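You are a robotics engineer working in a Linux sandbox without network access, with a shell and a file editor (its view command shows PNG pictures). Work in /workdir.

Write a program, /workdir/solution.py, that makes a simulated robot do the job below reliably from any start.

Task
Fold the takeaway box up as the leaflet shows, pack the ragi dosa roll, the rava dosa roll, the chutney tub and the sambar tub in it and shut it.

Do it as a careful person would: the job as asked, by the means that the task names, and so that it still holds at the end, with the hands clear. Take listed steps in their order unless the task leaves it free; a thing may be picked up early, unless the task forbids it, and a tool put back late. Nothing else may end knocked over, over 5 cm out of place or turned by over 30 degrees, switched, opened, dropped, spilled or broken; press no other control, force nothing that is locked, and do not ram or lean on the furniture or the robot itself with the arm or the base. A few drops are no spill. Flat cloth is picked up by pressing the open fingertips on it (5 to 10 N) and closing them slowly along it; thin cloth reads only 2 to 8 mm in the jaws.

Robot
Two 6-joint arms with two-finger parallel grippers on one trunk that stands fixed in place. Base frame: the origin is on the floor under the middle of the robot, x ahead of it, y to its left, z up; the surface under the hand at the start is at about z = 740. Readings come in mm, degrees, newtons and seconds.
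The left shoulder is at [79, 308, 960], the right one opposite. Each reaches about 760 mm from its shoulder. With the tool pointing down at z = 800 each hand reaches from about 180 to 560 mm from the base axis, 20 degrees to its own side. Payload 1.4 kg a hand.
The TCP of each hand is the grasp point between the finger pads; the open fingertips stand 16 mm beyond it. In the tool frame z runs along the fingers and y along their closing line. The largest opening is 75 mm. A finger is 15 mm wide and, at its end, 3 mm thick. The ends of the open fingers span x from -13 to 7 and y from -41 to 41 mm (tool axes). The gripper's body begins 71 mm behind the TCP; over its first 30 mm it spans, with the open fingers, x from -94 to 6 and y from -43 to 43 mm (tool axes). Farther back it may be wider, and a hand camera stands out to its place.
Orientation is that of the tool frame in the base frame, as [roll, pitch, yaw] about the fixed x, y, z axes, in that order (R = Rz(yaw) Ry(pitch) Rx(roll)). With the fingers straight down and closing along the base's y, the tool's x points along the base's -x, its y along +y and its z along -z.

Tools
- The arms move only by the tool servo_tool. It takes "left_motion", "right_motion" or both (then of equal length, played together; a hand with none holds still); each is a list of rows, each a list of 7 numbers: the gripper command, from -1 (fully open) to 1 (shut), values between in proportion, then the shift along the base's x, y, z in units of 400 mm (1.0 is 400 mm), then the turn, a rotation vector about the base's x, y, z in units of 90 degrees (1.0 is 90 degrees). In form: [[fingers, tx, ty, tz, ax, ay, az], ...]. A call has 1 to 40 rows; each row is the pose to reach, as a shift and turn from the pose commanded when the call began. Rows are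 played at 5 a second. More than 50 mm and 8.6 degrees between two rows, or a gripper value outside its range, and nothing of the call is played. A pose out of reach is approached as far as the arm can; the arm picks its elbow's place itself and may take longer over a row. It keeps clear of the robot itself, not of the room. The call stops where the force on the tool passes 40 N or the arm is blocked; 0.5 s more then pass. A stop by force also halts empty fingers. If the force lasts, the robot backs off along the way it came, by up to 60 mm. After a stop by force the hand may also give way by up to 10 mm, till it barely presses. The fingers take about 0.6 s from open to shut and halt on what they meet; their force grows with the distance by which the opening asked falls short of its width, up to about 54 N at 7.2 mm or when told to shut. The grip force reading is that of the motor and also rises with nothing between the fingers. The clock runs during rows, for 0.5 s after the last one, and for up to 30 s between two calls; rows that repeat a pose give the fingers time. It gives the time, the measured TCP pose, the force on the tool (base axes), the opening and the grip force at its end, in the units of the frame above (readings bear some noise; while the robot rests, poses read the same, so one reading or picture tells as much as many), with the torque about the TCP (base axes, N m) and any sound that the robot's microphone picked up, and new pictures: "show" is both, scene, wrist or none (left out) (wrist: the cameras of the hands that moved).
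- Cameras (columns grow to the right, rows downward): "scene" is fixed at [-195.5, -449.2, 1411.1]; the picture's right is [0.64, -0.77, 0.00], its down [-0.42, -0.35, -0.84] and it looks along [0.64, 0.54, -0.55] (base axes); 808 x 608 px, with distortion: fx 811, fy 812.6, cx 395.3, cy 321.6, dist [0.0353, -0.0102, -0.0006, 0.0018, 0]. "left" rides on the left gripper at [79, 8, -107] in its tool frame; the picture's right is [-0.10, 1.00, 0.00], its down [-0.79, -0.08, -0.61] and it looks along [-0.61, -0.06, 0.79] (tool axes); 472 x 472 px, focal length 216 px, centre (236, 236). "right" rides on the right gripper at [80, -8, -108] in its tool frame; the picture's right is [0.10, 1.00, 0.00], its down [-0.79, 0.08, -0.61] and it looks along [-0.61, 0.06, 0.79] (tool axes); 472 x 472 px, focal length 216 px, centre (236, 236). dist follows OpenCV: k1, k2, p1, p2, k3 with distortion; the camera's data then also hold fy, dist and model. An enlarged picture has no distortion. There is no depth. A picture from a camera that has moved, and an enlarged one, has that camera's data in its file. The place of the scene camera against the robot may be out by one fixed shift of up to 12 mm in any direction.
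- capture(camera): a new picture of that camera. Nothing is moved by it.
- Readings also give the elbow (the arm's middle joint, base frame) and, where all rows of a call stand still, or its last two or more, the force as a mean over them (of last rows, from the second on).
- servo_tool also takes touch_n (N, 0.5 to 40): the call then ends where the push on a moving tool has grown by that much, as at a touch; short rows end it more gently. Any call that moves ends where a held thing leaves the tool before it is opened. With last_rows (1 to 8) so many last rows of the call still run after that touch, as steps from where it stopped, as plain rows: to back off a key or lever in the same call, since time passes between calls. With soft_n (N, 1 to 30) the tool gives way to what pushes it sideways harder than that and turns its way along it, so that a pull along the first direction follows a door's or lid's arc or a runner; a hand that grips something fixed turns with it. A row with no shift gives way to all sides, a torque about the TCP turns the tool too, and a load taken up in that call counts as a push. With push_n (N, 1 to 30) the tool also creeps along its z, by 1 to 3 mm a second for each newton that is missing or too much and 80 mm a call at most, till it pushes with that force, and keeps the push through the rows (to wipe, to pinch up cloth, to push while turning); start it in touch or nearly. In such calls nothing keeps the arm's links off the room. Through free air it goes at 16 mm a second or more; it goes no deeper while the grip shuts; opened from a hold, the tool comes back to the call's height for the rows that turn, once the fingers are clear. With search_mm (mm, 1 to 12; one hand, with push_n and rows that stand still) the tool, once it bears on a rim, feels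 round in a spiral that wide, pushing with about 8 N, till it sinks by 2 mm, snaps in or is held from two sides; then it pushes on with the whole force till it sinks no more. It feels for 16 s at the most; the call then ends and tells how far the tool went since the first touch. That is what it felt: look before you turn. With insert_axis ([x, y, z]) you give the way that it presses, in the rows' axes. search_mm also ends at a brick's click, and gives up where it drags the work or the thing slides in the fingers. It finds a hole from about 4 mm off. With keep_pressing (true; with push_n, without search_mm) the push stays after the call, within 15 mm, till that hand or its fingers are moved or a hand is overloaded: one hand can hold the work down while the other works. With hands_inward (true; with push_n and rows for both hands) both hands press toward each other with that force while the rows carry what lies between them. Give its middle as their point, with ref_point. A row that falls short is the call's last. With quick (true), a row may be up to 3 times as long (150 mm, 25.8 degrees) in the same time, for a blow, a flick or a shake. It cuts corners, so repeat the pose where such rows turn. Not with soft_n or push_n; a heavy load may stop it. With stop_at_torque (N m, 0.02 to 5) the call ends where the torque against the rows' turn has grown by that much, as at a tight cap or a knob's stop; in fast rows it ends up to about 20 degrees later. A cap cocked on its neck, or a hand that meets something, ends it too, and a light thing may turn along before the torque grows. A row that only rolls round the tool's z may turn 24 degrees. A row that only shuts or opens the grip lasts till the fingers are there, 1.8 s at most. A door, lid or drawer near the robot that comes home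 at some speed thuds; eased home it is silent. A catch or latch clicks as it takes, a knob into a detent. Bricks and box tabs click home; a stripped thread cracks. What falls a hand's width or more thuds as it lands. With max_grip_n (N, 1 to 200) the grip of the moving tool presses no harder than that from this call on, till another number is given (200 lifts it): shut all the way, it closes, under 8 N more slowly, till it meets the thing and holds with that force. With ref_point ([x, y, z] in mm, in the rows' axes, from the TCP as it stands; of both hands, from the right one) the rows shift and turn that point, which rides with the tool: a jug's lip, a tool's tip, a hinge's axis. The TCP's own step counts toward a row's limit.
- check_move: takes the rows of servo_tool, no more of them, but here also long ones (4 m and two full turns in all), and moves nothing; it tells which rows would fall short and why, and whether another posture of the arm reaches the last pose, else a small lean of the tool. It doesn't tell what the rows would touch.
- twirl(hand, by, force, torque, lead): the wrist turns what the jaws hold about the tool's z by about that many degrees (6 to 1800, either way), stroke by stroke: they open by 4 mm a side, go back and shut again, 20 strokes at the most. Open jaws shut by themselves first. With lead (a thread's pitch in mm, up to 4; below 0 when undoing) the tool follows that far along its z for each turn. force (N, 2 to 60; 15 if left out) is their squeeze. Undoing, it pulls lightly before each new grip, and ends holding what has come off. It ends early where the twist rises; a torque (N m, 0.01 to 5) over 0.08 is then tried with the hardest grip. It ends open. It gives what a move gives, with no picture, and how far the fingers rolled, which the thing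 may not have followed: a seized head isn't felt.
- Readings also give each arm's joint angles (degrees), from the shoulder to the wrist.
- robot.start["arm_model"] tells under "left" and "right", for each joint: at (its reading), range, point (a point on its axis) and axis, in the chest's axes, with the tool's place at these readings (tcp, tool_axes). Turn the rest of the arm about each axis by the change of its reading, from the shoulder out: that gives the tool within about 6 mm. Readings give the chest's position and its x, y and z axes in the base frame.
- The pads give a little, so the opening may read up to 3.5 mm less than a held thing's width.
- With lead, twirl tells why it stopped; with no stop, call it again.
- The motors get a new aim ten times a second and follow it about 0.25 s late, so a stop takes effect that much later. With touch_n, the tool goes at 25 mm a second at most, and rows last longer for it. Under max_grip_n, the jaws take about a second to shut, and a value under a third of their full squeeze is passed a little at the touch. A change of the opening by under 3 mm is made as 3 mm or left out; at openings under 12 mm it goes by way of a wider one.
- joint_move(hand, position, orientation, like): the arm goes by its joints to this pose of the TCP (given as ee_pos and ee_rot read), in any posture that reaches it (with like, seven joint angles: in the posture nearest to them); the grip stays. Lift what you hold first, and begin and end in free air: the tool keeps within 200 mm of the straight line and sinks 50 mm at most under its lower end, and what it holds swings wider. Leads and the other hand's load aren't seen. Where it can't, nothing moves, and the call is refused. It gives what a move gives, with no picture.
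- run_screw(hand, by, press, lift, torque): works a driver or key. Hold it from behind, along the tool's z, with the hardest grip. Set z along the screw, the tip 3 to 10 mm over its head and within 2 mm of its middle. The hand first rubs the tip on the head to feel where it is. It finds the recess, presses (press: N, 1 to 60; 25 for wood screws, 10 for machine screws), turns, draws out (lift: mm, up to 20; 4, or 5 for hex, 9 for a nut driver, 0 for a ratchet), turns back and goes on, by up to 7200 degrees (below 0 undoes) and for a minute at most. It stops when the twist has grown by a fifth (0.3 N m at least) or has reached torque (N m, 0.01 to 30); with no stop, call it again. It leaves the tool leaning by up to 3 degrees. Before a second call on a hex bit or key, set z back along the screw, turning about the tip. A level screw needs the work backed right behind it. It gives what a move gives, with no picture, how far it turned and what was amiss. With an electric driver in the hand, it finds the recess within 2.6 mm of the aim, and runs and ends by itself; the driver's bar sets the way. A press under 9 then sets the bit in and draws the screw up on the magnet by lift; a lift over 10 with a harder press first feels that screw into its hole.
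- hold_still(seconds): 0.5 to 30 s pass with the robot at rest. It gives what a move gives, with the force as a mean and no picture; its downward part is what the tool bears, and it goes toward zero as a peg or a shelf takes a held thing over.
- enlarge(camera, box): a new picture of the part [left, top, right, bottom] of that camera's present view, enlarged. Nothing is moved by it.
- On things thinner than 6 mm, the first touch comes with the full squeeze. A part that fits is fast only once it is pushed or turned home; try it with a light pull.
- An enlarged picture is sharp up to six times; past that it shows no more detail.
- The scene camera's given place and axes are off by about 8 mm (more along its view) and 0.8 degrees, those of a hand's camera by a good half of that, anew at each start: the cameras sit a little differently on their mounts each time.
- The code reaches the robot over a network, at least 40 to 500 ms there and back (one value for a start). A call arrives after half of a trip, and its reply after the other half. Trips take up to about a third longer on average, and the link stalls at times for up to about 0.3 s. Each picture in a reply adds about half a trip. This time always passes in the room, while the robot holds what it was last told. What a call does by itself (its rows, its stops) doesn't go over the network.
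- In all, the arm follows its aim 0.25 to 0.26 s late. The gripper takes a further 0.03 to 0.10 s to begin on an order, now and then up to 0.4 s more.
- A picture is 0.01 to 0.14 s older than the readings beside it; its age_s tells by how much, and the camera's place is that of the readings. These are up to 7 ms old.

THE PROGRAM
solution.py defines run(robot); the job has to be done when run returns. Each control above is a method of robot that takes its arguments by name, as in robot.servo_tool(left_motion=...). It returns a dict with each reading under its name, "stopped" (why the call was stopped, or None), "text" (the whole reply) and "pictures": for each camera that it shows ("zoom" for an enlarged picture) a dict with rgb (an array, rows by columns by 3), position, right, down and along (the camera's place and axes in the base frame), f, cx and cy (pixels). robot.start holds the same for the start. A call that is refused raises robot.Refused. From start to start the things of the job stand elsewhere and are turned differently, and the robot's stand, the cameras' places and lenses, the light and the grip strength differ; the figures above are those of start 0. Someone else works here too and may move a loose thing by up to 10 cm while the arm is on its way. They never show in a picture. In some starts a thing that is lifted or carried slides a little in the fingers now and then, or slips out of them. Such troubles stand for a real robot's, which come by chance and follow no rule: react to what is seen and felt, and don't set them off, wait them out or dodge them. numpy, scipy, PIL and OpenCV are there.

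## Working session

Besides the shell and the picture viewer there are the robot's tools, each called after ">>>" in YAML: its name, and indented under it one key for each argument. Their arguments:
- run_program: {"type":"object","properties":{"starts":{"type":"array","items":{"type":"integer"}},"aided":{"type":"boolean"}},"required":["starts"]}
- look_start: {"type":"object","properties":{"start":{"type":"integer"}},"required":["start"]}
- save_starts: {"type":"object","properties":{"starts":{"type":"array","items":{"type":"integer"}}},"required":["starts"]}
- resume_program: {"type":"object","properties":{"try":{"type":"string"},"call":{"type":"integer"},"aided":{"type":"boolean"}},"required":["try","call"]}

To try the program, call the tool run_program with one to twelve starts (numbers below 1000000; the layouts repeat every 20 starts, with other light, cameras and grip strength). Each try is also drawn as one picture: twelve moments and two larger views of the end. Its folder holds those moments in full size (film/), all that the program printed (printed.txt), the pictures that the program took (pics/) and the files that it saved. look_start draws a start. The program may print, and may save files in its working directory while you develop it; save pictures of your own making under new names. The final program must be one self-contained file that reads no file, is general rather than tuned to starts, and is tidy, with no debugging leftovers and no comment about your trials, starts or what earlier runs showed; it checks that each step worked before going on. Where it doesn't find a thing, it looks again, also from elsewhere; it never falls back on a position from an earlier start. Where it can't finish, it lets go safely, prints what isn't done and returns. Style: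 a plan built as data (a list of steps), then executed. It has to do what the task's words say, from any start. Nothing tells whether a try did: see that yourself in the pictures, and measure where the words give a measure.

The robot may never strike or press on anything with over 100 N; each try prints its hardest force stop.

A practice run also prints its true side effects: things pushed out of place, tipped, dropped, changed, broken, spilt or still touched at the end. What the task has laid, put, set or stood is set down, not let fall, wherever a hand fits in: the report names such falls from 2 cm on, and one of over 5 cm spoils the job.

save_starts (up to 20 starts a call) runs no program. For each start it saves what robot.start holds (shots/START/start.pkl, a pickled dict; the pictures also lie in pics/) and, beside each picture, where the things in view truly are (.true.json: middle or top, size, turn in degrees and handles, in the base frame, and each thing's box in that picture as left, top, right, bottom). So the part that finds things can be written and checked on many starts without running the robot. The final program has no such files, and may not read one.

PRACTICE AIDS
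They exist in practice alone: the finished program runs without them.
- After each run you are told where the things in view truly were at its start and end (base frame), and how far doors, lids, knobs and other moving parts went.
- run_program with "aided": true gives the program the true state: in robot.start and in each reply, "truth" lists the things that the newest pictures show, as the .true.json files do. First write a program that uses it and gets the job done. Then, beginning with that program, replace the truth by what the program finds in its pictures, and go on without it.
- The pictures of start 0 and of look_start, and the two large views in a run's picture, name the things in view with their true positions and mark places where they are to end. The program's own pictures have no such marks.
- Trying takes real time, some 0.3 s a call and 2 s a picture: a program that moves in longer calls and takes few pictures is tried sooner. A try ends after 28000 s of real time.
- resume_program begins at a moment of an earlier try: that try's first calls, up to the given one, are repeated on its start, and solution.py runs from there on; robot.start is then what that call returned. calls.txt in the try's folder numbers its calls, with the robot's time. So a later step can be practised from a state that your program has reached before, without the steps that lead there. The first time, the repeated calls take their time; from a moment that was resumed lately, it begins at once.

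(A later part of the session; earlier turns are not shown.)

```bash
cd /workdir && sed -n 1,400p s/f_ops.py
```

```text
# ----------------------------------------------------------- moving the box

def glide(box, goal):
    """Evenly spaced (x, y, yaw) from where the box stands to a goal."""
    change = np.array([*(goal[:2] - box.origin[:2]), wrap(goal[2] - box.yaw)])
    count = int(max(norm(change[:2]) / 18, abs(change[2]) / 5)) + 2
    return box.place + np.linspace(0, 1, count)[:, None] * change


class Carry:
    """Slide the box over the table by one of its standing walls."""

    def __init__(self, cell, box, goal):
        self.cell, self.goal = cell, goal
        walls = [(f"{side} side", v) for side in SIDES.values() for v in (0, -35, 35) if box.angles[f"{side} side"] > 65]
        if box.angles["inner wall"] > 80:
            walls += [("front wall", u) for u in (0, -35, 35)]
        motion = [box.change_to(box.moved(*pose))[::-1] for pose in glide(box, goal)]
        self.grip = WallGrip(cell, box, HANDS, walls, motion)
        self.margin = self.grip.margin

    def run(self):
        cell, grip = self.cell, self.grip
        grip.take()
        changes = [cell.box.change_to(cell.box.moved(*pose)) for pose in glide(cell.box, self.goal)]
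        cell.arms.go(grip.hand, *((spin @ grip.tip + shift + UP, spin @ grip.R) for shift, spin in changes), rest=1)
        cell.box = cell.box.moved(*self.goal)
        grip.let_go()


class Drag:
    """Slide the flat blank over the table under the fingertips; it cannot be turned this way."""
    WEIGHT = 12.0

    def __init__(self, cell, box, goal):
        self.cell, self.goal, self.shift = cell, goal, np.array([*(goal[:2] - box.origin[:2]), 0])
        self.tip = box.at(0, 60, CARD)
        R, lean = fan((0, 15, 28))
        options = []
        for hand in HANDS:
            margin = np.minimum.reduce([body(hand, self.tip + offset + UP * z, R, 0)[1]
                                        for offset in (0, self.shift) for z in (-10, 90)])
            score = np.minimum(margin, 40) - 0.5 * lean
            options.append((score.max(), margin[np.argmax(score)], hand, R[np.argmax(score)]))
        _, self.margin, self.hand, self.R = max(options, key=lambda option: option[0])

    def run(self):
        cell, arms, hand = self.cell, self.cell.arms, self.hand
        cell.travel(hand, self.tip + UP * 90, self.R, 0)
        cell.confirm(hand)
        arms.go(hand, (self.tip + UP * 8,), step=20)
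        arms.go(hand, pushing(hand, self.tip - UP * 2, self.R, -5 * UP), step=5, rest=1)
        start = arms.pose(hand)[0]
        force = self.WEIGHT * (0.45 * unit(self.shift) - UP)
        shares = np.linspace(0, 1, int(norm(self.shift) / 14) + 2)
        arms.go(hand, pushing(hand, start, self.R, -self.WEIGHT * UP),
                *(pushing(hand, start + self.shift * k, self.R, force) for k in shares), step=15, rest=1)
        end = arms.pose(hand)[0]
        cell.box = cell.box.moved(*(cell.box.origin + end - start)[:2], cell.box.yaw)
        arms.go(hand, (end, self.R), (end + UP * 10,), (end + UP * 90,), step=16)


def arrange(cell, plan, wanted):
    """Plan a piece of work, after bringing the box as near to a wanted (x, y, yaw) as suits it."""
    for attempt in range(4):
        box, poses, cost = cell.box, cell.box.place[None], [0]
        flat = max(box.angles["left side"], box.angles["right side"]) < 65
        least = min(15, cell.free(box, poses)[0] - 2)
        if wanted is not None:
            x, y, yaw = (wanted[0], -wanted[1], 180 - wanted[2]) if cell.mirrored else wanted
            yaws = [box.yaw] if flat else yaw + np.arange(-40, 41, 10)
            others = np.array(list(itertools.product(x + np.arange(-80, 121, 20), y + np.arange(-240, 241, 20), yaws)))
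            poses = np.vstack([poses, others[cell.free(box, others) > max(least, 8)]])
            cost = np.hypot(norm((poses[:, :2] - [x, y]) * [1.5, 1]), 3 * wrap(poses[:, 2] - yaw))
            cost[0] -= 60 + 100 * attempt
        best = (0, None, None, None)
        for index in np.argsort(cost)[:160]:
            if index and cell.free(box, glide(box, poses[index])).min() < min(least, 6):
                continue
            work, part = plan(box.moved(*poses[index]))
            margin, shift = work.margin + (4 if index == 0 else 0), None
            if index and margin > best[0]:
                shift = (Drag if flat else Carry)(cell, box, poses[index])
                margin = min(margin, shift.margin + 6)
            if margin > best[0]:
                best = (margin, work, part, shift)
            if margin >= GOOD:
                break
        margin, work, part, shift = best
        note("arrange", part, box.place, float(margin), shift and shift.goal, quiet=True)
        if work is None:
            break
        if shift is None:
            return work, part
        shift.run()
        cell.park()
        cell.survey()
    raise Trouble("there is no place for the box where the hands can do this")


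# ----------------------------------------------------------------- folding

class SideFold:
    """Pry a side wall off the table by its edge and press it right over, so that it springs back upright."""
    KEY_ROWS = [(-62, 90, 8, OPEN, 0, 0), (-62, 0, 8, OPEN, 0, 0), (-52, 0, 8, OPEN, 13, 0), (-30, 35, 8, OPEN, 9, 0),
                (0, 45, 8, 40, 6, 0), (46, 15, 8, 25, 4, -20)]

    def __init__(self, cell, box, name):
        self.cell, self.name, self.margin = cell, name, -100.0
        s = self.s = signs(name)[0]
        self.ears = [f"{SIDES[s]} {end} ear" for end in ENDS.values()]
        self.loose = [{name: range(0, 111, 4)}] + [{ear: range(-80, 31, 5)} for ear in self.ears]
        tree, options = cell.tree(), []
        for hand, v, camera in itertools.product(HANDS, (0, -25, 25, -50, 50), (1, -1)):
            lane = Lane(cell, hand, box.at(s * SIDE_U, v), -s * box.U, camera)
            work, margin = lane.judge(self.KEY_ROWS, tree)
            on_table = lane.point(-75, 0)[0] - cell.table_edge
            options.append((min(margin, on_table + 10), v, lane, work))
        for margin, v, lane, work in sorted(options, key=lambda option: -min(option[0], 40))[:6]:
            if margin <= max(self.margin, 0):
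                continue
            holder = OTHER[lane.hand]
            toward = np.sign((SHOULDER[holder] - box.origin) @ box.V)
            spots = [(s * u, v + toward * dv) for u, dv in ((0, 30), (0, 42), (-12, 42), (0, 54)) if abs(v + toward * dv) < 85]
            hold = Hold(cell, box, holder, spots, work, 20, push=lane.inward * 8)
            if min(margin, hold.margin) > self.margin:
                self.margin, self.lane, self.hold, self.v = min(margin, hold.margin), lane, hold, v
            if self.margin > 28:
                break

    def press_edge(self, angle, push):
        """Bring the pad against the wall's edge; tells where that edge is."""
        lane = self.lane
        height, down = max(WALL * sin(angle) - 9, 0), -2 * (angle < 10)
        lane.put(-WALL * cos(angle) - 12, height + 3, 8, OPEN, step=14)
        lane.put(-WALL * cos(angle), height, 8, OPEN, (3, down))
        for share in (0.55, 1):
            lane.put(lane.where()[0], height, 8, OPEN, (push * share, down), step=14)
        if lane.where()[0] > 16 - WALL * cos(angle):
            self.back_off()
            raise Trouble("the finger rode over the wall's edge")
        return lane.where()[0]

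    def back_off(self):
        x, z = self.lane.where()
        self.lane.stroke([(x, z + 3, 8, OPEN, 0, 0), (-67, max(z + 3, 20), 8, OPEN, 0, 0)], step=20)

    def pry(self):
        """A brisk lift by friction, after which the edge stays clear of the table."""
        x = self.press_edge(0, 13)
        rows = [(x + WALL * (1 - cos(a)), WALL * sin(a), 8, OPEN, 13, lift) for a, lift in ((5, 3), (13, 3), (22, 2), (30, 1))]
        self.lane.stroke(rows + rows[-1:] + [(x, 27, 8, OPEN, 0, 0), (-66, 22, 8, OPEN, 0, 0)], step=22)

    def lift(self, start):
        """Carry the edge up by friction till the wall is steep enough to be pushed."""
        lane = self.lane
        x = self.press_edge(start, 12)
        for before, angle in itertools.pairwise([start] + [a for a in (25, 42) if a > start]):
            lane.put(lane.where()[0] + WALL * (cos(before) - cos(angle)), WALL * sin(angle) - 8, 8, OPEN, (12, 0))
            if lane.where()[0] > x + WALL * (cos(start) - cos(angle)) + 28:
                self.back_off()
                raise Trouble("the finger slipped off the wall's edge")

    def run(self):
        cell, lane = self.cell, self.lane
        self.hold.down()
        cell.travel(lane.hand, *lane.pose(-62, 90, 8, OPEN), OPEN)
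        cell.confirm(lane.hand)
        lane.crease, lane.inward, lane.hold = cell.box.at(self.s * SIDE_U, self.v), -self.s * cell.box.U, self.hold
        lane.feel_table(-64, 8, OPEN)
        angle = cell.box.angles[self.name]
        if angle < 7:
            self.pry()
            angle = 9
        if angle < 42:
            self.lift(angle)
        for a in (55, 75, 95, 112, 126):
            lane.track(-44 * cos(a) - 1.5, 44 * sin(a), 8, OPEN if a < 80 else 40, (0, -4), (9, 2))
        for x, z in ((36, 33), (43, 26), (46, 19), (46, 14), (46, 14)):
            lane.track(x, z, 8, 25, (2, -20), (4, 0))
        for a in (150, 125, 105, 88):
            lane.put(-45 * cos(a) - 3, 45 * sin(a) + 2, 8, 25)
        lane.put(-12, 46, 8, 45)
        lane.put(-12, 90, 8, 45, step=25)
        self.hold.off()
        cell.box = cell.box.folded({self.name: 90, **dict.fromkeys(self.ears, -40)})


class GripFold:
    """Grip a panel, turn it far over its crease, bring it back to square and let go."""

    def __init__(self, cell, box, name, goal, grips, schedules, spots, weight):
        """grips: (point, tool axes) on the flat panel; schedules: first and last angles of the other creases."""
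        self.cell, self.name, self.margin = cell, name, -100.0
        self.loose = [{other: box.angles[other] + np.arange(-24, 25, 4) for other in schedules[0]}, {name: range(-60, 121, 4)}]
        start, clutter, options = box.angles[name], cell.tree(), []
        for schedule, ahead in itertools.product(schedules, (0, 14)):
            angles = np.r_[np.arange(start + ahead, goal - 4, 8), goal]
            states = [{other: first + (last - first) * k for other, (first, last) in schedule.items()} | {name: angle}
                      for angle, k in zip(angles, np.linspace(0, 1, len(angles)))]
            frames = self.frames(box, states)
            for hand, grip in itertools.product(HANDS, grips):
                tips, R = self.poses(frames, grip)
                balls, margin = body(hand, tips, R, CARD)
                before, ready = body(hand, tips[0] - np.outer((0, 50), R[0, :, 2]), R[[0, 0]], 48)
                margin = np.minimum.accumulate(np.minimum(margin + 8, 2 * clearance(balls, clutter)))
                count = np.sum(margin > GOOD) - 1
                if ready.min() > 4 and count > 2 and angles[count - 1] > min(start + 60, goal - 13):
                    least = min(margin[count], ready.min() + 10)
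                    score = angles[count - 1] + min(least, 30) - 0.3 * ahead
                    options.append((score, least, hand, grip, states[:count], np.concatenate([balls[:count + 1:2], before])))
        for _, margin, hand, grip, states, work in sorted(options, key=lambda option: -option[0])[:5]:
            hold = Hold(cell, box, OTHER[hand], spots, work, weight, [box.folded(states[1]), box.folded(states[-1])])
            if min(margin, hold.margin) > self.margin:
                self.margin, self.hand, self.grip, self.states, self.hold = min(margin, hold.margin), hand, grip, states, hold
            if self.margin >= GOOD:
                break

    def frames(self, box, states):
        """The panel as it stands now, turned as in the first state; then the panel in each state."""
        frames = [box.folded(state).frame(self.name) for state in states]
        return [(*box.frame(self.name), frames[0][1])] + [(shift, axes, axes) for shift, axes in frames]

    @staticmethod
    def poses(frames, grip):
        shifts, axes, facing = map(np.array, zip(*frames))
        return shifts + axes[..., :2] @ grip[0], facing @ grip[1]

    def way(self, states):
        return list(zip(*self.poses(self.frames(self.cell.box, states), self.grip)))

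    def run(self):
        cell, arms, hand, name = self.cell, self.cell.arms, self.hand, self.name
        self.hold.down()
        tip, R = self.way(self.states)[0]
        cell.travel(hand, tip - 50 * R[:, 2], R, 48)
        cell.confirm(hand, *self.states[0])
        over, first, *way = self.way(self.states)
        arms.go(hand, over, (None, None, 16), first, step=18, rest=1)
        arms.go(hand, (None, None, 0), rest=3)
        if not 0.8 < arms.width(hand) < 7:
            raise Trouble(f"the {name} is not in the jaws")
        note(name, hand, self.states[0], self.states[-1], self.margin, true_angles(), quiet=True)
        arms.go(hand, *way, step=15, rest=8)
        note("  top", arms.width(hand), true_angles(), quiet=True)
        settled = max(0.62 * (self.states[-1][name] - 12), self.states[0][name])
        back = [state for state in self.states[::-1] if state[name] > settled + 3]
        back.append({**(back or self.states)[-1], name: settled})
        way = self.way(back)[1:]
        arms.go(hand, *way, step=15)
        arms.go(hand, (None, None, 30), rest=3)
        tip, R = way[-1]
        arms.go(hand, (tip - 55 * R[:, 2],), step=20)
        self.hold.off()
        cell.box = cell.box.folded({name: settled})


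def ear_fold(cell, box, name):
    s, t = signs(name)
    down = np.array([-s, 0.0, 0])
    grips = [(np.array([s * (SIDE_U + 32), t * (EAR_V + 40 + 4 * camera)]), aim(down, np.array([0, t * camera, 0.0])))
             for camera in (1, -1)]
    spots = [(s * u, t * v) for u, v in ((0, -20), (-25, -20), (0, -50), (-30, -50), (-40, 30))]
    return GripFold(cell, box, name, 163, grips, [{f"{SIDES[s]} side": (90, 90)}], spots, 12)


def wing_fold(cell, box, name):
    s = signs(name)[0]
    out, down = np.array([s, 0.0, 0]), np.array([0, -1.0, 0])
    grips = [(np.array([s * (WING_U + 33), 296.0]), aim(mix(down, -out, slant), camera * out))
             for camera, slant in ((1, 20), (1, 30), (-1, 5))]
    a, b = box.angles["back wall"], box.angles["lid"]
    schedules = [{"back wall": (a + first, a + last), "lid": (b + first / 2, b + last / 2)}
                 for first, last in ((0, 0), (0, 20), (14, 20), (14, 36))]
    spots = [(-s * u, v) for u, v in ((40, -30), (55, -50), (20, -55), (55, 0))]
    return GripFold(cell, box, name, 150, grips, schedules, spots, 16)


def flap_fold(cell, box, name):
    down, across = np.array([0, -1.0, 0]), np.array([1.0, 0, 0])
    grips = [(np.array([u, FLAP_V + 22]), aim(mix(down, across, -0.6 * u), camera * across))
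             for camera in (1, -1) for u in (0, 40, -40)]
    a, b = box.angles["back wall"], box.angles["lid"]
    schedules = [{"back wall": (a + first, a - last), "lid": (b + first / 2, b - last)}
                 for first in (0, 20) for last in (4, 10)]
    spots = [(u, v) for u in (-55, 55) for v in (-50, 0, 50)]
    return GripFold(cell, box, name, 124, grips, schedules, spots, 14)


class FrontFold:
    """Raise the front wall, roll the inner wall over the ears and press its tabs home."""
    KEY_ROWS = [(-135, 60, 50, 0, 0, 0), (-135, 8, 50, 0, 0, 0), (-60, 24, 50, 0, 6, 0), (-3, 48, 35, 0, 6, 0),
                (-30, 45, 35, 52, 4, -6), (0, 22, 0, 30, 8, -8), (0, 11, 0, 30, 8, -15), (3, 54, 0, 0, 0, -22)]
    loose = [FRONT_CREASES]

    def __init__(self, cell, box, name):
        self.cell, self.margin = cell, -100.0
        tree = cell.tree()
        tipped = turn(box.U, -2.5)
        raised = [(np.eye(3), 0 * UP), (tipped, box.origin - tipped @ box.origin + UP * 38)]
        for hand, u, camera in itertools.product(HANDS, (0, -20, 20), (1, -1)):
            lane = Lane(cell, hand, box.at(u, -END_V), box.V, camera)
            work, margin = lane.judge(self.KEY_ROWS, tree)
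            margin = min(margin, 30 - abs(u) / 4)
            if margin <= max(self.margin, 0):
                continue
            hold = Hold(cell, box, OTHER[hand], [(u, v) for v in (20, 35, 50, 65)], work, 18, push=box.V * 6)
            walls = [(f"{side} side", v) for side in SIDES.values() for v in (-30, 10)]
            grip = WallGrip(cell, box, [OTHER[hand]], walls, raised, work[:3])
            if min(margin, hold.margin, grip.margin) > self.margin:
                self.margin, self.lane, self.u = min(margin, hold.margin, grip.margin), lane, u
                self.hold, self.grip = hold, grip

    def get_under(self):
        """The other hand lifts the box by a side, so that the finger can slip under the front."""
        cell, lane, grip = self.cell, self.lane, self.grip
        lane.feel_table(-135, 50, 0)
        lane.put(-135, 7, 50, 0)
        grip.take()
        lane.crease[:2], lane.inward = cell.box.at(self.u, -END_V)[:2], cell.box.V
        tipped = turn(cell.box.U, -2.5) @ grip.R
        cell.arms.go(grip.hand, (grip.tip + UP * 38, tipped), step=10, rest=1)
        lane.put(-97, 7, 50, 0, step=15)
        cell.arms.go(grip.hand, (grip.tip + UP * 9, tipped), step=8)
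        grip.let_go()

    def run(self):
        cell, lane = self.cell, self.lane
        cell.travel(lane.hand, *lane.pose(-135, 60, 50, 0), 0)
        cell.confirm(lane.hand)
        lane.crease, lane.inward = cell.box.at(self.u, -END_V), cell.box.V
        self.get_under()
        self.hold.down()
        lane.crease[:2], lane.inward, lane.hold = cell.box.at(self.u, -END_V)[:2], cell.box.V, self.hold
        for x, z, lean in ((-92, 17, 50), (-84, 24, 50), (-72, 24, 50), (-60, 24, 50), (-48, 24, 50), (-39, 29, 47), (-29, 36, 43), (-19, 41, 38),
                           (-11, 45, 35), (-7, 48, 35)):
            lane.track(x, z, lean, 0, (2, -2), (9, 6))
        lane.hold = None
        for x, z, lean, width in ((-8, 64, 35, 0), (0, 82, 35, 20), (10, 83, 35, 52), (20, 78, 35, 52), (28, 68, 33, 52),
                                  (32, 57, 30, 52), (32, 46, 26, 50), (28, 36, 21, 43)):
            lane.track(x, z, lean, width, (0, -9), (4, 1), finger=1)
        for z, lean, width in ((22, 14, 36), (22, 4, 31), (17, 0, 30), (13, 0, 30), (13, 0, 30)):
            lane.track(-3, z, lean, width, (5, -22), (7, -4), rest=1)
        for width in (22, 14, 0, 0):
            lane.put(-2, max(lane.where()[1], 13), 0, width, (4, -3), rest=2)
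        if cell.arms.width(lane.hand) > 12:
            raise Trouble("the inner wall does not go down")
        x, z = lane.where() + [cell.arms.width(lane.hand) / 2, 0]
        for sunk, squeeze in enumerate((28, 20, 14, 10)):
            if cell.arms.clicks < 2:
                lane.put(x, z - sunk, 0, 0, (0, -19), rest=2, max_grip_n=squeeze)
        lane.put(x, z, 0, 0)
        lane.put(x - 11, 13, 0, 22, rest=2, max_grip_n=200)
        lane.put(x - 11, 75, 0, 22, step=20)
        lane.put(x, 75, 0, 0, rest=2)
        lane.put(x, 55, 0, 0)
        for push in (5, 12, 18):
            lane.put(x, max(lane.where()[1], 48), 0, 0, (0, -push), rest=2)
        lane.put(x, 62, 0, 0)
        lane.put(x, 100, 0, 0, step=25)
        note("clicks", cell.arms.clicks, quiet=True)
        self.hold.off()
        cell.box = cell.box.folded({"front wall": 90, "wall top": 90, "inner wall": 90,
                                    "left front ear": 90, "right front ear": 90})


class BackFold:
    """Tilt the tray, set a finger under the lid near its hinge and lower the tray; then push the lid on over."""
    TILT, REACH = 40, 112
    APPROACH = [(-335, 90, 50), (-265, 100, 60), (-190, 115, 68)]
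    RAISING = [(40, 36, 72), (32, 42, 70), (22, 48, 68), (11, 54, 66), (0, 60, 62), (0, 72, 58), (0, 84, 55), (0, 95, 52)]
    CLOSING = [(25, 120, 50), (37, 120, 45), (48, 116, 40), (58, 110, 35), (68, 104, 30), (78, 98, 30)]
    loose = [BACK_CREASES]

    def __init__(self, cell, box, name):
        self.cell, self.margin = cell, -100.0
        tree = cell.tree()
        rows = [*self.APPROACH, *(self.raising(*state) for state in self.RAISING), *map(self.closing, self.CLOSING)]
        motion = [self.tilted(box, angle) for angle in (0, self.TILT / 2, self.TILT)]
        for hand, u, camera in itertools.product(HANDS, (0, -25, 25), (1, -1)):
            lane = Lane(cell, hand, box.at(u, END_V), -box.V, camera)
            work, margin = lane.judge([(*row, 0, 3, 0) for row in rows], tree)
            margin = min(margin, 30 - abs(u) / 4)
            if margin <= max(self.margin, 0):
                continue
            grip = WallGrip(cell, box, [OTHER[hand]], [("front wall", u)], motion, work[:len(rows) - 3])
            if min(margin, grip.margin) > self.margin:
                self.margin, self.lane, self.grip, self.u = min(margin, grip.margin), lane, grip, u

    @staticmethod
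    def tilted(box, angle):
        spin, pivot = turn(box.U, angle), box.at(0, -END_V)
        return spin, pivot - spin @ pivot

    def raising(self, tilt, rise, lean):
        return (2 * END_V * (1 - cos(tilt)) - self.REACH * cos(rise) - 4, 2 * END_V * sin(tilt) + self.REACH * sin(rise), lean)

    @staticmethod
    def closing(state):
```

```bash
cd /workdir && sed -n 400,760p s/f_ops.py; cat exp.py
```

```text
    def closing(state):
        angle, along, lean = state
        return along * sin(angle) - 2, 56 + along * cos(angle), lean

    def run(self):
        cell, arms, lane, grip = self.cell, self.cell.arms, self.lane, self.grip
        grip.take()
        box = cell.box
        lane.crease, lane.inward = box.at(self.u, END_V), -box.V
        cell.travel(lane.hand, *lane.pose(*self.APPROACH[0], 0), 0)

        def holder(tilt, push=0 * UP, at=None):
            spin, shift = self.tilted(box, tilt)
            return pushing(grip.hand, spin @ grip.tip + shift, spin @ grip.R, push, at)

        def push(x, z, lean, tilt, rise, newtons):
            force = newtons * mix(UP, lane.inward, rise)
            arms.move({lane.hand: [pushing(lane.hand, *lane.pose(x, z, lean, 0), force)],
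                       grip.hand: [holder(tilt, -force, lane.point(x, z))]}, step=20)
            trace(lane, -1)

        arms.go(grip.hand, *(holder(tilt) for tilt in np.linspace(0, self.TILT, 9)), step=20)
        lane.stroke([(*row, 0, 0, 0) for row in self.APPROACH[1:]], step=30)
        for i, (tilt, rise, lean) in enumerate(self.RAISING):
            push(*self.raising(tilt, rise, lean), tilt, rise, min(2 * i, 4))
        for state in self.CLOSING[:2]:
            push(*self.closing(state), 0, 90 + state[0], 3)
        arms.go(grip.hand, (grip.tip, grip.R))
        arms.go(grip.hand, (None, None, 44), rest=2)
        away = grip.tip + UP * 42
        arms.go(grip.hand, (away - box.V * 12,), (away - box.V * 70,), step=15)
        for state in self.CLOSING[2:]:
            lane.put(*self.closing(state), 0, (1, -3), step=15)
        lane.stroke([(*self.closing(state), 0, 0, -3) for state in self.CLOSING[-2:1:-1]], step=25)
        arms.go(grip.hand, (away - box.V * 12, None, 70), (grip.tip - box.V * 12,), (grip.tip - box.V * 4, None, 0), step=20, rest=3)
        lane.stroke([(x, z, 50, 0, 0, 0) for x, z in ((60, 150), (20, 170), (-30, 175), (-90, 175), (-130, 190))], step=30)
        grip.let_go()
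        cell.box = box.folded({"back wall": 43, "lid": 35})


# ----------------------------------------------------------------- packing

PLACES = {"ragi dosa roll": (55, 4), "rava dosa roll": (10, 4), "chutney tub": (-46, 40), "sambar tub": (-46, -33)}


def misplacement(cell, name):
    """How far a thing is from its place in the box, where it leaves room for the rest, the wings and the flap."""
    if name not in cell.packed:
        return 1000.0
    du, dv, yaw = np.subtract(cell.packed[name], (*PLACES[name], 0))
    return max(abs(du) + 70 * abs(sin(yaw)) * ("roll" in name), 0.7 * abs(dv))


class Pack:
    """Take a roll or a tub and set it down at its place in the box; a roll is to lie along v."""
    loose = ()

    def __init__(self, cell, box, name):
        self.cell, self.name, self.margin, best = cell, name, -100.0, -1e9
        contents = cell.contents(box)
        thing = self.thing = contents.pop(name, None) or cell.things[name]
        self.roll = "roll" in name
        self.opening, self.squeeze = (44 if name in cell.packed else 50, 4.5) if self.roll else (72, 9)
        across = thing.yaw + (np.array([0, 180]) if self.roll else np.arange(0, 360, 20))
        placed = box.yaw + (np.array([0, 180]) if self.roll else np.arange(0, 360, 30))
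        leans, cants = (0, 12, -12, 24, -24, 36, -36, 46, -46), (0, 12, -12, 24, -24) if self.roll else (0,)
        across, placed, lean, cant = np.array(list(itertools.product(across, placed, leans, cants))).T

        def axes(closing):
            along = heading(closing + 90)
            return aim(mix(mix(-UP, heading(closing), cant), along, lean), along)

        R0, R1 = axes(across), axes(placed)
        height = np.maximum(overhang(R0) + 3 + 25 * np.abs(sin(cant)), 7)
        offset = times(height, UP) + times(8 * np.tan(np.radians(np.abs(lean))), R0[..., 2] * [1, 1, 0])
        pick = thing.foot + offset
        put = box.at(*PLACES[name], CARD + 1) + np.einsum("nij,nkj,nk->ni", R1, R0, offset)
        tree = cKDTree(np.vstack([cell.clutter(name, "platter"), box.points(without=("base",))]
                                 + [other.points for other in contents.values()]))
        for hand in HANDS:
            margin = np.full(len(R0), 40.0)
            for tips, R, width in ((pick, R0, self.opening), (self.stand_off(pick, R0), R0, self.opening),
                                   (pick + UP * 40, R0, self.opening),
                                   *((put + UP * lift, R1, thing.size[0] + 6) for lift in (0, 35, 70))):
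                balls, room = body(hand, tips, R, width)
                floor = (balls[:, :, 2] - RADII)[:, BEHIND > 25].min(axis=1) - cell.level
                margin = np.minimum.reduce([margin, room + 8, 3 * clearance(balls, tree) + 12, 3 * floor])
            score = np.minimum(margin, 24) - 0.15 * np.abs(lean) - 0.4 * np.abs(cant)
            i = np.argmax(score)
            if score[i] > best:
                best, self.margin, self.hand = score[i], margin[i], hand
                self.pick, self.put = (pick[i], R0[i]), (put[i], R1[i])

    @staticmethod
    def stand_off(tip, R):
        return tip + 30 * (UP - R[..., 2])

    def take(self):
        cell, arms, hand, name, (tip, R) = self.cell, self.cell.arms, self.hand, self.name, self.pick
        cell.travel(hand, self.stand_off(tip, R), R, self.opening)
        cell.things.pop(name, None), cell.packed.pop(name, None)
        seen = cell.spot(name, [cell.look(hand)]) and {**cell.things, **cell.contents()}[name]
        askew = seen and self.roll * wrap(2 * (seen.yaw - self.thing.yaw)) / 2
        if not seen or norm(seen.foot - self.thing.foot) > 22 or abs(askew) > 12:
            raise Trouble(f"the {name} is not where it was")
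        tip, R = seen.foot + turn(UP, askew) @ (tip - self.thing.foot), turn(UP, askew) @ R
        arms.go(hand, (tip + UP * 32 - R[:, 2] * 8, R), (tip,), step=12, rest=1)
        arms.go(hand, (None, None, 0), rest=8, max_grip_n=self.squeeze)
        note("  held", arms.width(hand), arms.reading[hand + "_finger_force"], quiet=True)
        cell.things.pop(name, None), cell.packed.pop(name, None)
        self.pick, self.load = (tip, R), (seen.points[::3] - tip) @ R
        if not self.holding():
            raise Trouble(f"the {name} is not in the jaws")

    def holding(self):
        return abs(self.cell.arms.width(self.hand) - self.thing.size[0] + 2) < 9

    def set_down(self, tip, R):
        arms, hand = self.cell.arms, self.hand
        with contextlib.suppress(Trouble):
            arms.go(hand, (tip + UP * 12, R), step=15, carrying=True)
            arms.go(hand, (tip,), step=5, rest=1, carrying=True)
        note("  at", arms.width(hand), arms.force(hand, tip), quiet=True)
        arms.go(hand, (None, None, max(arms.width(hand), self.thing.size[0] - 5) + 9), rest=4, max_grip_n=200)
        arms.go(hand, (tip + UP * 70,), step=15)

    def carry(self, tip, R):
        cell = self.cell
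        cell.arms.travel(self.hand, tip + UP * 70, R, 0, cell.tree(cell.box), cell.level, self.load)
        if not self.holding():
            raise Trouble(f"the {self.name} slipped out of the jaws")

    def run(self):
        cell, arms, hand, box, (tip, R) = self.cell, self.cell.arms, self.hand, self.cell.box, self.put
        note("pack", self.name, hand, self.margin, self.pick[1][:, 2], quiet=True)
        self.take()
        try:
            arms.go(hand, (self.pick[0] + UP * 40,), step=12, carrying=True)
            self.carry(tip, R)
            cell.confirm(hand, held=tip + UP * 70 + self.load @ R.T)
        except Trouble:
            cell.lost = arms.pose(hand)[0] * [1, 1, 0] + UP * TABLE
            if self.holding():
                self.carry(*self.pick)
                self.set_down(*self.pick)
            raise
        shift, spin = box.change_to(cell.box)
        self.set_down(spin @ tip + shift, spin @ R)


# ---------------------------------------------------------------- shutting

LID_CREASES = [{"back wall": range(30, 93, 5), "lid": range(20, 97, 4)}] + [
    {name: range(10, 111, 5)} for name in ("left lid wing", "right lid wing", "lid flap")]


class Clamp:
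    """An open hand astride a side edge of the lid: one finger on the lid, the other against the wing."""
    AXES, _ = fan((20, 30, 40, 50, 60), range(0, 360, 15), range(0, 360, 15))

    def __init__(self, hand, s, states, trees):
        """states: the box on its way; the hand comes to the first and leaves the last."""
        self.hand, self.s, self.margin, best = hand, s, -100.0, -1e9
        for width in (45, 60, 74):
            R, out, down = self.AXES, s * states[0].U, states[-2].frame("lid")[1][:, 2]
            jaws = R[..., 1] * np.sign(R[..., 1] @ out)[:, None]
            depth = width * jaws @ down
            keep = (depth > 18) & (depth < 36) & (width * jaws @ out > 20) & (R[..., 2] @ out < -0.3) & (R[..., 2] @ down > 0.25)
            R, depth, margin, balls = R[keep], depth[keep], 40.0, []
            for state, tree in zip(states, trees):
                swept, room = body(hand, *self.pose(state, R, width, 0, 0), width)
                margin = np.minimum(np.minimum(margin, room), 3 * clearance(swept, tree, True) + 18)
                balls.append(swept)
            for i in (0, -1):
                swept, room = body(hand, *self.pose(states[i], R, width, 32, 24), width)
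                margin = np.minimum.reduce([margin, room + 6, 3 * clearance(swept, trees[i]), 2 * (swept[..., 2] - RADII - states[0].origin[2]).min(-1)])
            score = np.minimum(margin, 25) + 0.5 * np.minimum(depth, 26)
            if len(R) and score.max() > best:
                i = np.argmax(score)
                best, self.margin, self.R, self.width, self.balls = score[i], margin[i], R[i], width, np.array(balls)[:, i]

    def pose(self, state, R, width, gap, above):
        """The hand's pose with one finger so high over the lid and the other so far outside the crease."""
        out, down = self.s * state.U, state.frame("lid")[1][:, 2]
        span = times(width * np.sign(R[..., 1] @ out), R[..., 1])
        rise = CARD / 2 + above + np.maximum(-13 * R[..., 0] @ down, 7 * R[..., 0] @ down)
        return state.on("lid", (self.s * WING_U, LID_V + 125)) + times(gap - span @ out, out) - times(rise, down) + span / 2, R

    def row(self, state, gap, above=0, inward=0, downward=0):
        force = state.frame("lid")[1] @ [-inward * self.s, 0, downward]
        return (*pushing(self.hand, *self.pose(state, self.R, self.width, gap, above), force), self.width)

    def clear(self, state):
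        """The two rows that take the hand off the lid."""
        return [self.row(state, 18, 10), self.row(state, 32, 24)]


class Lower:
    """Lower the lid with both hands holding the wings in, till the wings are between the sides."""
    SLIDE = 30.0  # how far the lid draws the box along
    loose = LID_CREASES

    def __init__(self, cell, box, name):
        self.cell, self.margin = cell, -100.0
        states = self.states(box)
        trees = [cell.tree(state) for state in states]
        sides = {hand: np.sign(box.U[1] * SHOULDER[hand][1]) for hand in HANDS}
        for first in HANDS:
            clamps = [Clamp(hand, sides[hand], states[skip:], trees[skip:]) for skip, hand in enumerate((first, OTHER[first]))]
            margin = min(clamp.margin for clamp in clamps)
            if margin > max(self.margin, 0):
                margin = min(margin, arm_gap(clamps[1].balls[-2], clamps[0].balls[-2]) + 10)
                if margin > self.margin:
                    self.margin, self.clamps = margin, clamps
        if self.margin > 0:
            self.margin = min(self.margin, max(Shut(cell, states[-1], name).margin, 0) + 6)

    def states(self, box):
        inside = box.folded({f"{side} lid wing": 90 for side in SIDES.values()})
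        return [box, box.folded({"back wall": 68, "lid": max(box.angles["lid"] + 5, 40)})] + [
            inside.moved(*(box.origin - slide * self.SLIDE * box.V)[:2], box.yaw).folded({"back wall": a, "lid": b})
            for a, b, slide in ((80, 44, 0.3), (88, 52, 0.7), (90, 67, 1), (88, 58, 1))]

    def run(self):
        cell, arms, (first, second) = self.cell, self.cell.arms, self.clamps
        start, raised, *sinking, end = self.states(cell.box)
        cell.travel(first.hand, *first.clear(start)[1])
        arms.go(first.hand, first.clear(start)[0], first.row(raised, 18), step=15)
        cell.box = raised
        cell.travel(second.hand, *second.clear(raised)[1])
        arms.go(second.hand, second.clear(raised)[0], step=15)
        arms.move({c.hand: [c.row(raised, 0, 0, 3)] for c in self.clamps}, step=10, rest=1)
        for state in sinking:
            arms.move({c.hand: [c.row(state, -2, 0, 4, 1.5)] for c in self.clamps}, step=10, rest=1)
            note(true_angles(), TRUTH.get("takeaway box", {}).get("centre"), state.origin[:2], quiet=True)
        arms.move({c.hand: [c.row(sinking[-1], 8), *c.clear(end)] for c in self.clamps}, step=15)
        cell.box = end


def stances(hand, way, trees):
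    """The tool axes with which shut fingers can follow a way, best first, with their margins and balls."""
    R, lean = fan((15, 28, 40, 52), range(0, 360, 20), range(0, 360, 30))
    balls, margin = body(hand, np.array(way)[None], R[:, None], 0)
    margin = margin.min(axis=1) + 4
    keep = margin >= min(4, margin.max())
    R, lean, balls, margin = R[keep], lean[keep], balls[keep], margin[keep]
    for i, tree in enumerate(trees):
        margin = np.minimum(margin, 3 * clearance(balls[:, i], tree, True) + 14)
    aside = balls[:, -1, -7:, 1].mean(axis=1) * np.sign(SHOULDER[hand][1])
    order = np.argsort(-np.minimum(margin, 22) - 0.05 * aside + 0.1 * lean)
    return R[order], margin[order], balls[order]


class Nudge:
    """Push the box by one of its sides, so that it moves out and turns its front toward a hand."""
    GYRATION = 75.0
    loose = LID_CREASES

    def __init__(self, cell, box):
        self.cell, self.margin, far = cell, -100.0, 1 if box.U[0] > 0 else -1
        for s, v, length in ((-far, -35, 65), (-far, -20, 75), (far, 72, 45)):
            hand, states = HANDS[int(s * box.U[1] < 0)], self.states(box, s, v, length)
            R, margin, _ = stances(hand, self.way(states, s, v), [cell.tree(state) for state in [box] * 2 + states])
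            if margin[0] > self.margin and self.margin < GOOD / 2:
                self.margin, self.hand, self.R, self.push = margin[0], hand, R[0], (s, v, length)

    def states(self, box, s, v, length):
        """A pushed thing turns about a point on the other side of its middle."""
        pivot = box.at(0, -self.GYRATION ** 2 / v)
        angles = s * np.degrees(length / (v + self.GYRATION ** 2 / v)) * np.array([0, 0.5, 1])
        return [box.moved(*(pivot + turn(UP, angle) @ (box.origin - pivot))[:2], box.yaw + angle) for angle in angles]

    @staticmethod
    def way(states, s, v):
        return [states[0].at(s * (SIDE_U + 26), v, z) for z in (90, 22)] + [state.at(s * (SIDE_U + 8), v, 22) for state in states]
< truncated lines 276-302 >
...s[:, 2], tuck_balls[i, 2]) + 10)
                score = np.minimum(margin, 25) - 12 * press_R[:, 2, 2] - 0.05 * abs(u)
                j = np.argmax(score)
                if score[j] > best:
                    best, self.margin, self.u, self.spot = score[j], margin[j], u, spot
                    self.tuck_R, self.press_R = tuck_R[i], press_R[j]

    @staticmethod
    def states(box):
        return [box] + [box.folded({"back wall": 88, "lid": b, "lid flap": f}) for b, f in ((71, 70), (76, 100), (90, 90))]

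    @staticmethod
    def on_lid(state, spot, above=0):
        return state.on("lid", spot) - (CARD / 2 + above) * state.frame("lid")[1][:, 2]

    def press(self, lid, newtons, above=0, against=0):
        state = self.cell.box.folded({"back wall": 89, "lid": lid})
        tip = self.on_lid(state, self.spot, above) + UP * overhang(self.press_R)
        return (*pushing(OTHER[self.hand], tip, self.press_R, newtons * state.frame("lid")[1][:, 2] - against * state.V), 0)

    def tuck(self, v, z, newtons=0):
        box = self.cell.box
        return (*pushing(self.hand, box.at(self.u, v, z + overhang(self.tuck_R)), self.tuck_R, newtons * box.V), 0)

    def run(self):
        cell, arms, tucker, presser = self.cell, self.cell.arms, self.hand, OTHER[self.hand]
        note("shut", self.margin, tucker, self.tuck_R[:, 2].round(2).tolist(), self.press_R[:, 2].round(2).tolist(), quiet=True)
        start, V = min(cell.box.angles["lid"], 66), cell.box.V
        cell.travel(presser, *self.press(start, 0, 45))
        arms.go(presser, self.press(start, 0, 5), self.press(70, 3), step=12, rest=1)
        cell.box = cell.box.folded({"lid": 71})
        note("lid", true_angles(), TRUTH.get("takeaway box", {}).get("centre"), arms.force(tucker, arms.pose(tucker)[0]), arms.force(presser, arms.pose(presser)[0]), quiet=True)
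        cell.travel(tucker, *self.tuck(-122, 110))
        arms.go(tucker, self.tuck(-120, 76), self.tuck(-104, 76), step=12)
        anchor, push = arms.pose(presser)[0] @ V, 3
        for lid, v, z in ((70, -92, 74), (70, -82, 74), (74, -83, 68), (78, -85, 62), (82, -86, 61)):
            drift = np.clip(arms.pose(presser)[0] @ V - anchor, 0, 20)
            arms.move({tucker: [self.tuck(v + drift, z, push)], presser: [self.press(lid, 4, 0, 0.6 * push)]}, step=8, rest=1)
            push = np.clip(arms.force(tucker, arms.pose(tucker)[0]) @ V, 2, 7)
            note("in", true_angles(), TRUTH.get("takeaway box", {}).get("centre"), arms.force(tucker, arms.pose(tucker)[0]), arms.force(presser, arms.pose(presser)[0]), quiet=True)
        arms.move({tucker: [self.tuck(-110, 68), self.tuck(-122, 110)], presser: [self.press(84, 3)]}, step=15)
        note("off", true_angles(), TRUTH.get("takeaway box", {}).get("centre"), arms.force(tucker, arms.pose(tucker)[0]), arms.force(presser, arms.pose(presser)[0]), quiet=True)
        arms.go(presser, self.press(90, 3), step=6, rest=2)
        note("home", true_angles(), TRUTH.get("takeaway box", {}).get("centre"), arms.force(tucker, arms.pose(tucker)[0]), arms.force(presser, arms.pose(presser)[0]), quiet=True)
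        arms.go(presser, self.press(90, 0), self.press(90, 0, 20), self.press(90, 0, 70), step=12)
        cell.box = cell.box.folded({"back wall": 90, "lid": 90, "lid flap": 90})
        note("free", true_angles(), TRUTH.get("takeaway box", {}).get("centre"), arms.force(tucker, arms.pose(tucker)[0]), arms.force(presser, arms.pose(presser)[0]), quiet=True)


def shut_or_nudge(cell, box, name):
    work = Shut(cell, box, name)
    nudge = Nudge(cell, box) if work.margin < GOOD / 2 else work
    return nudge if nudge.margin > 0 else work
```

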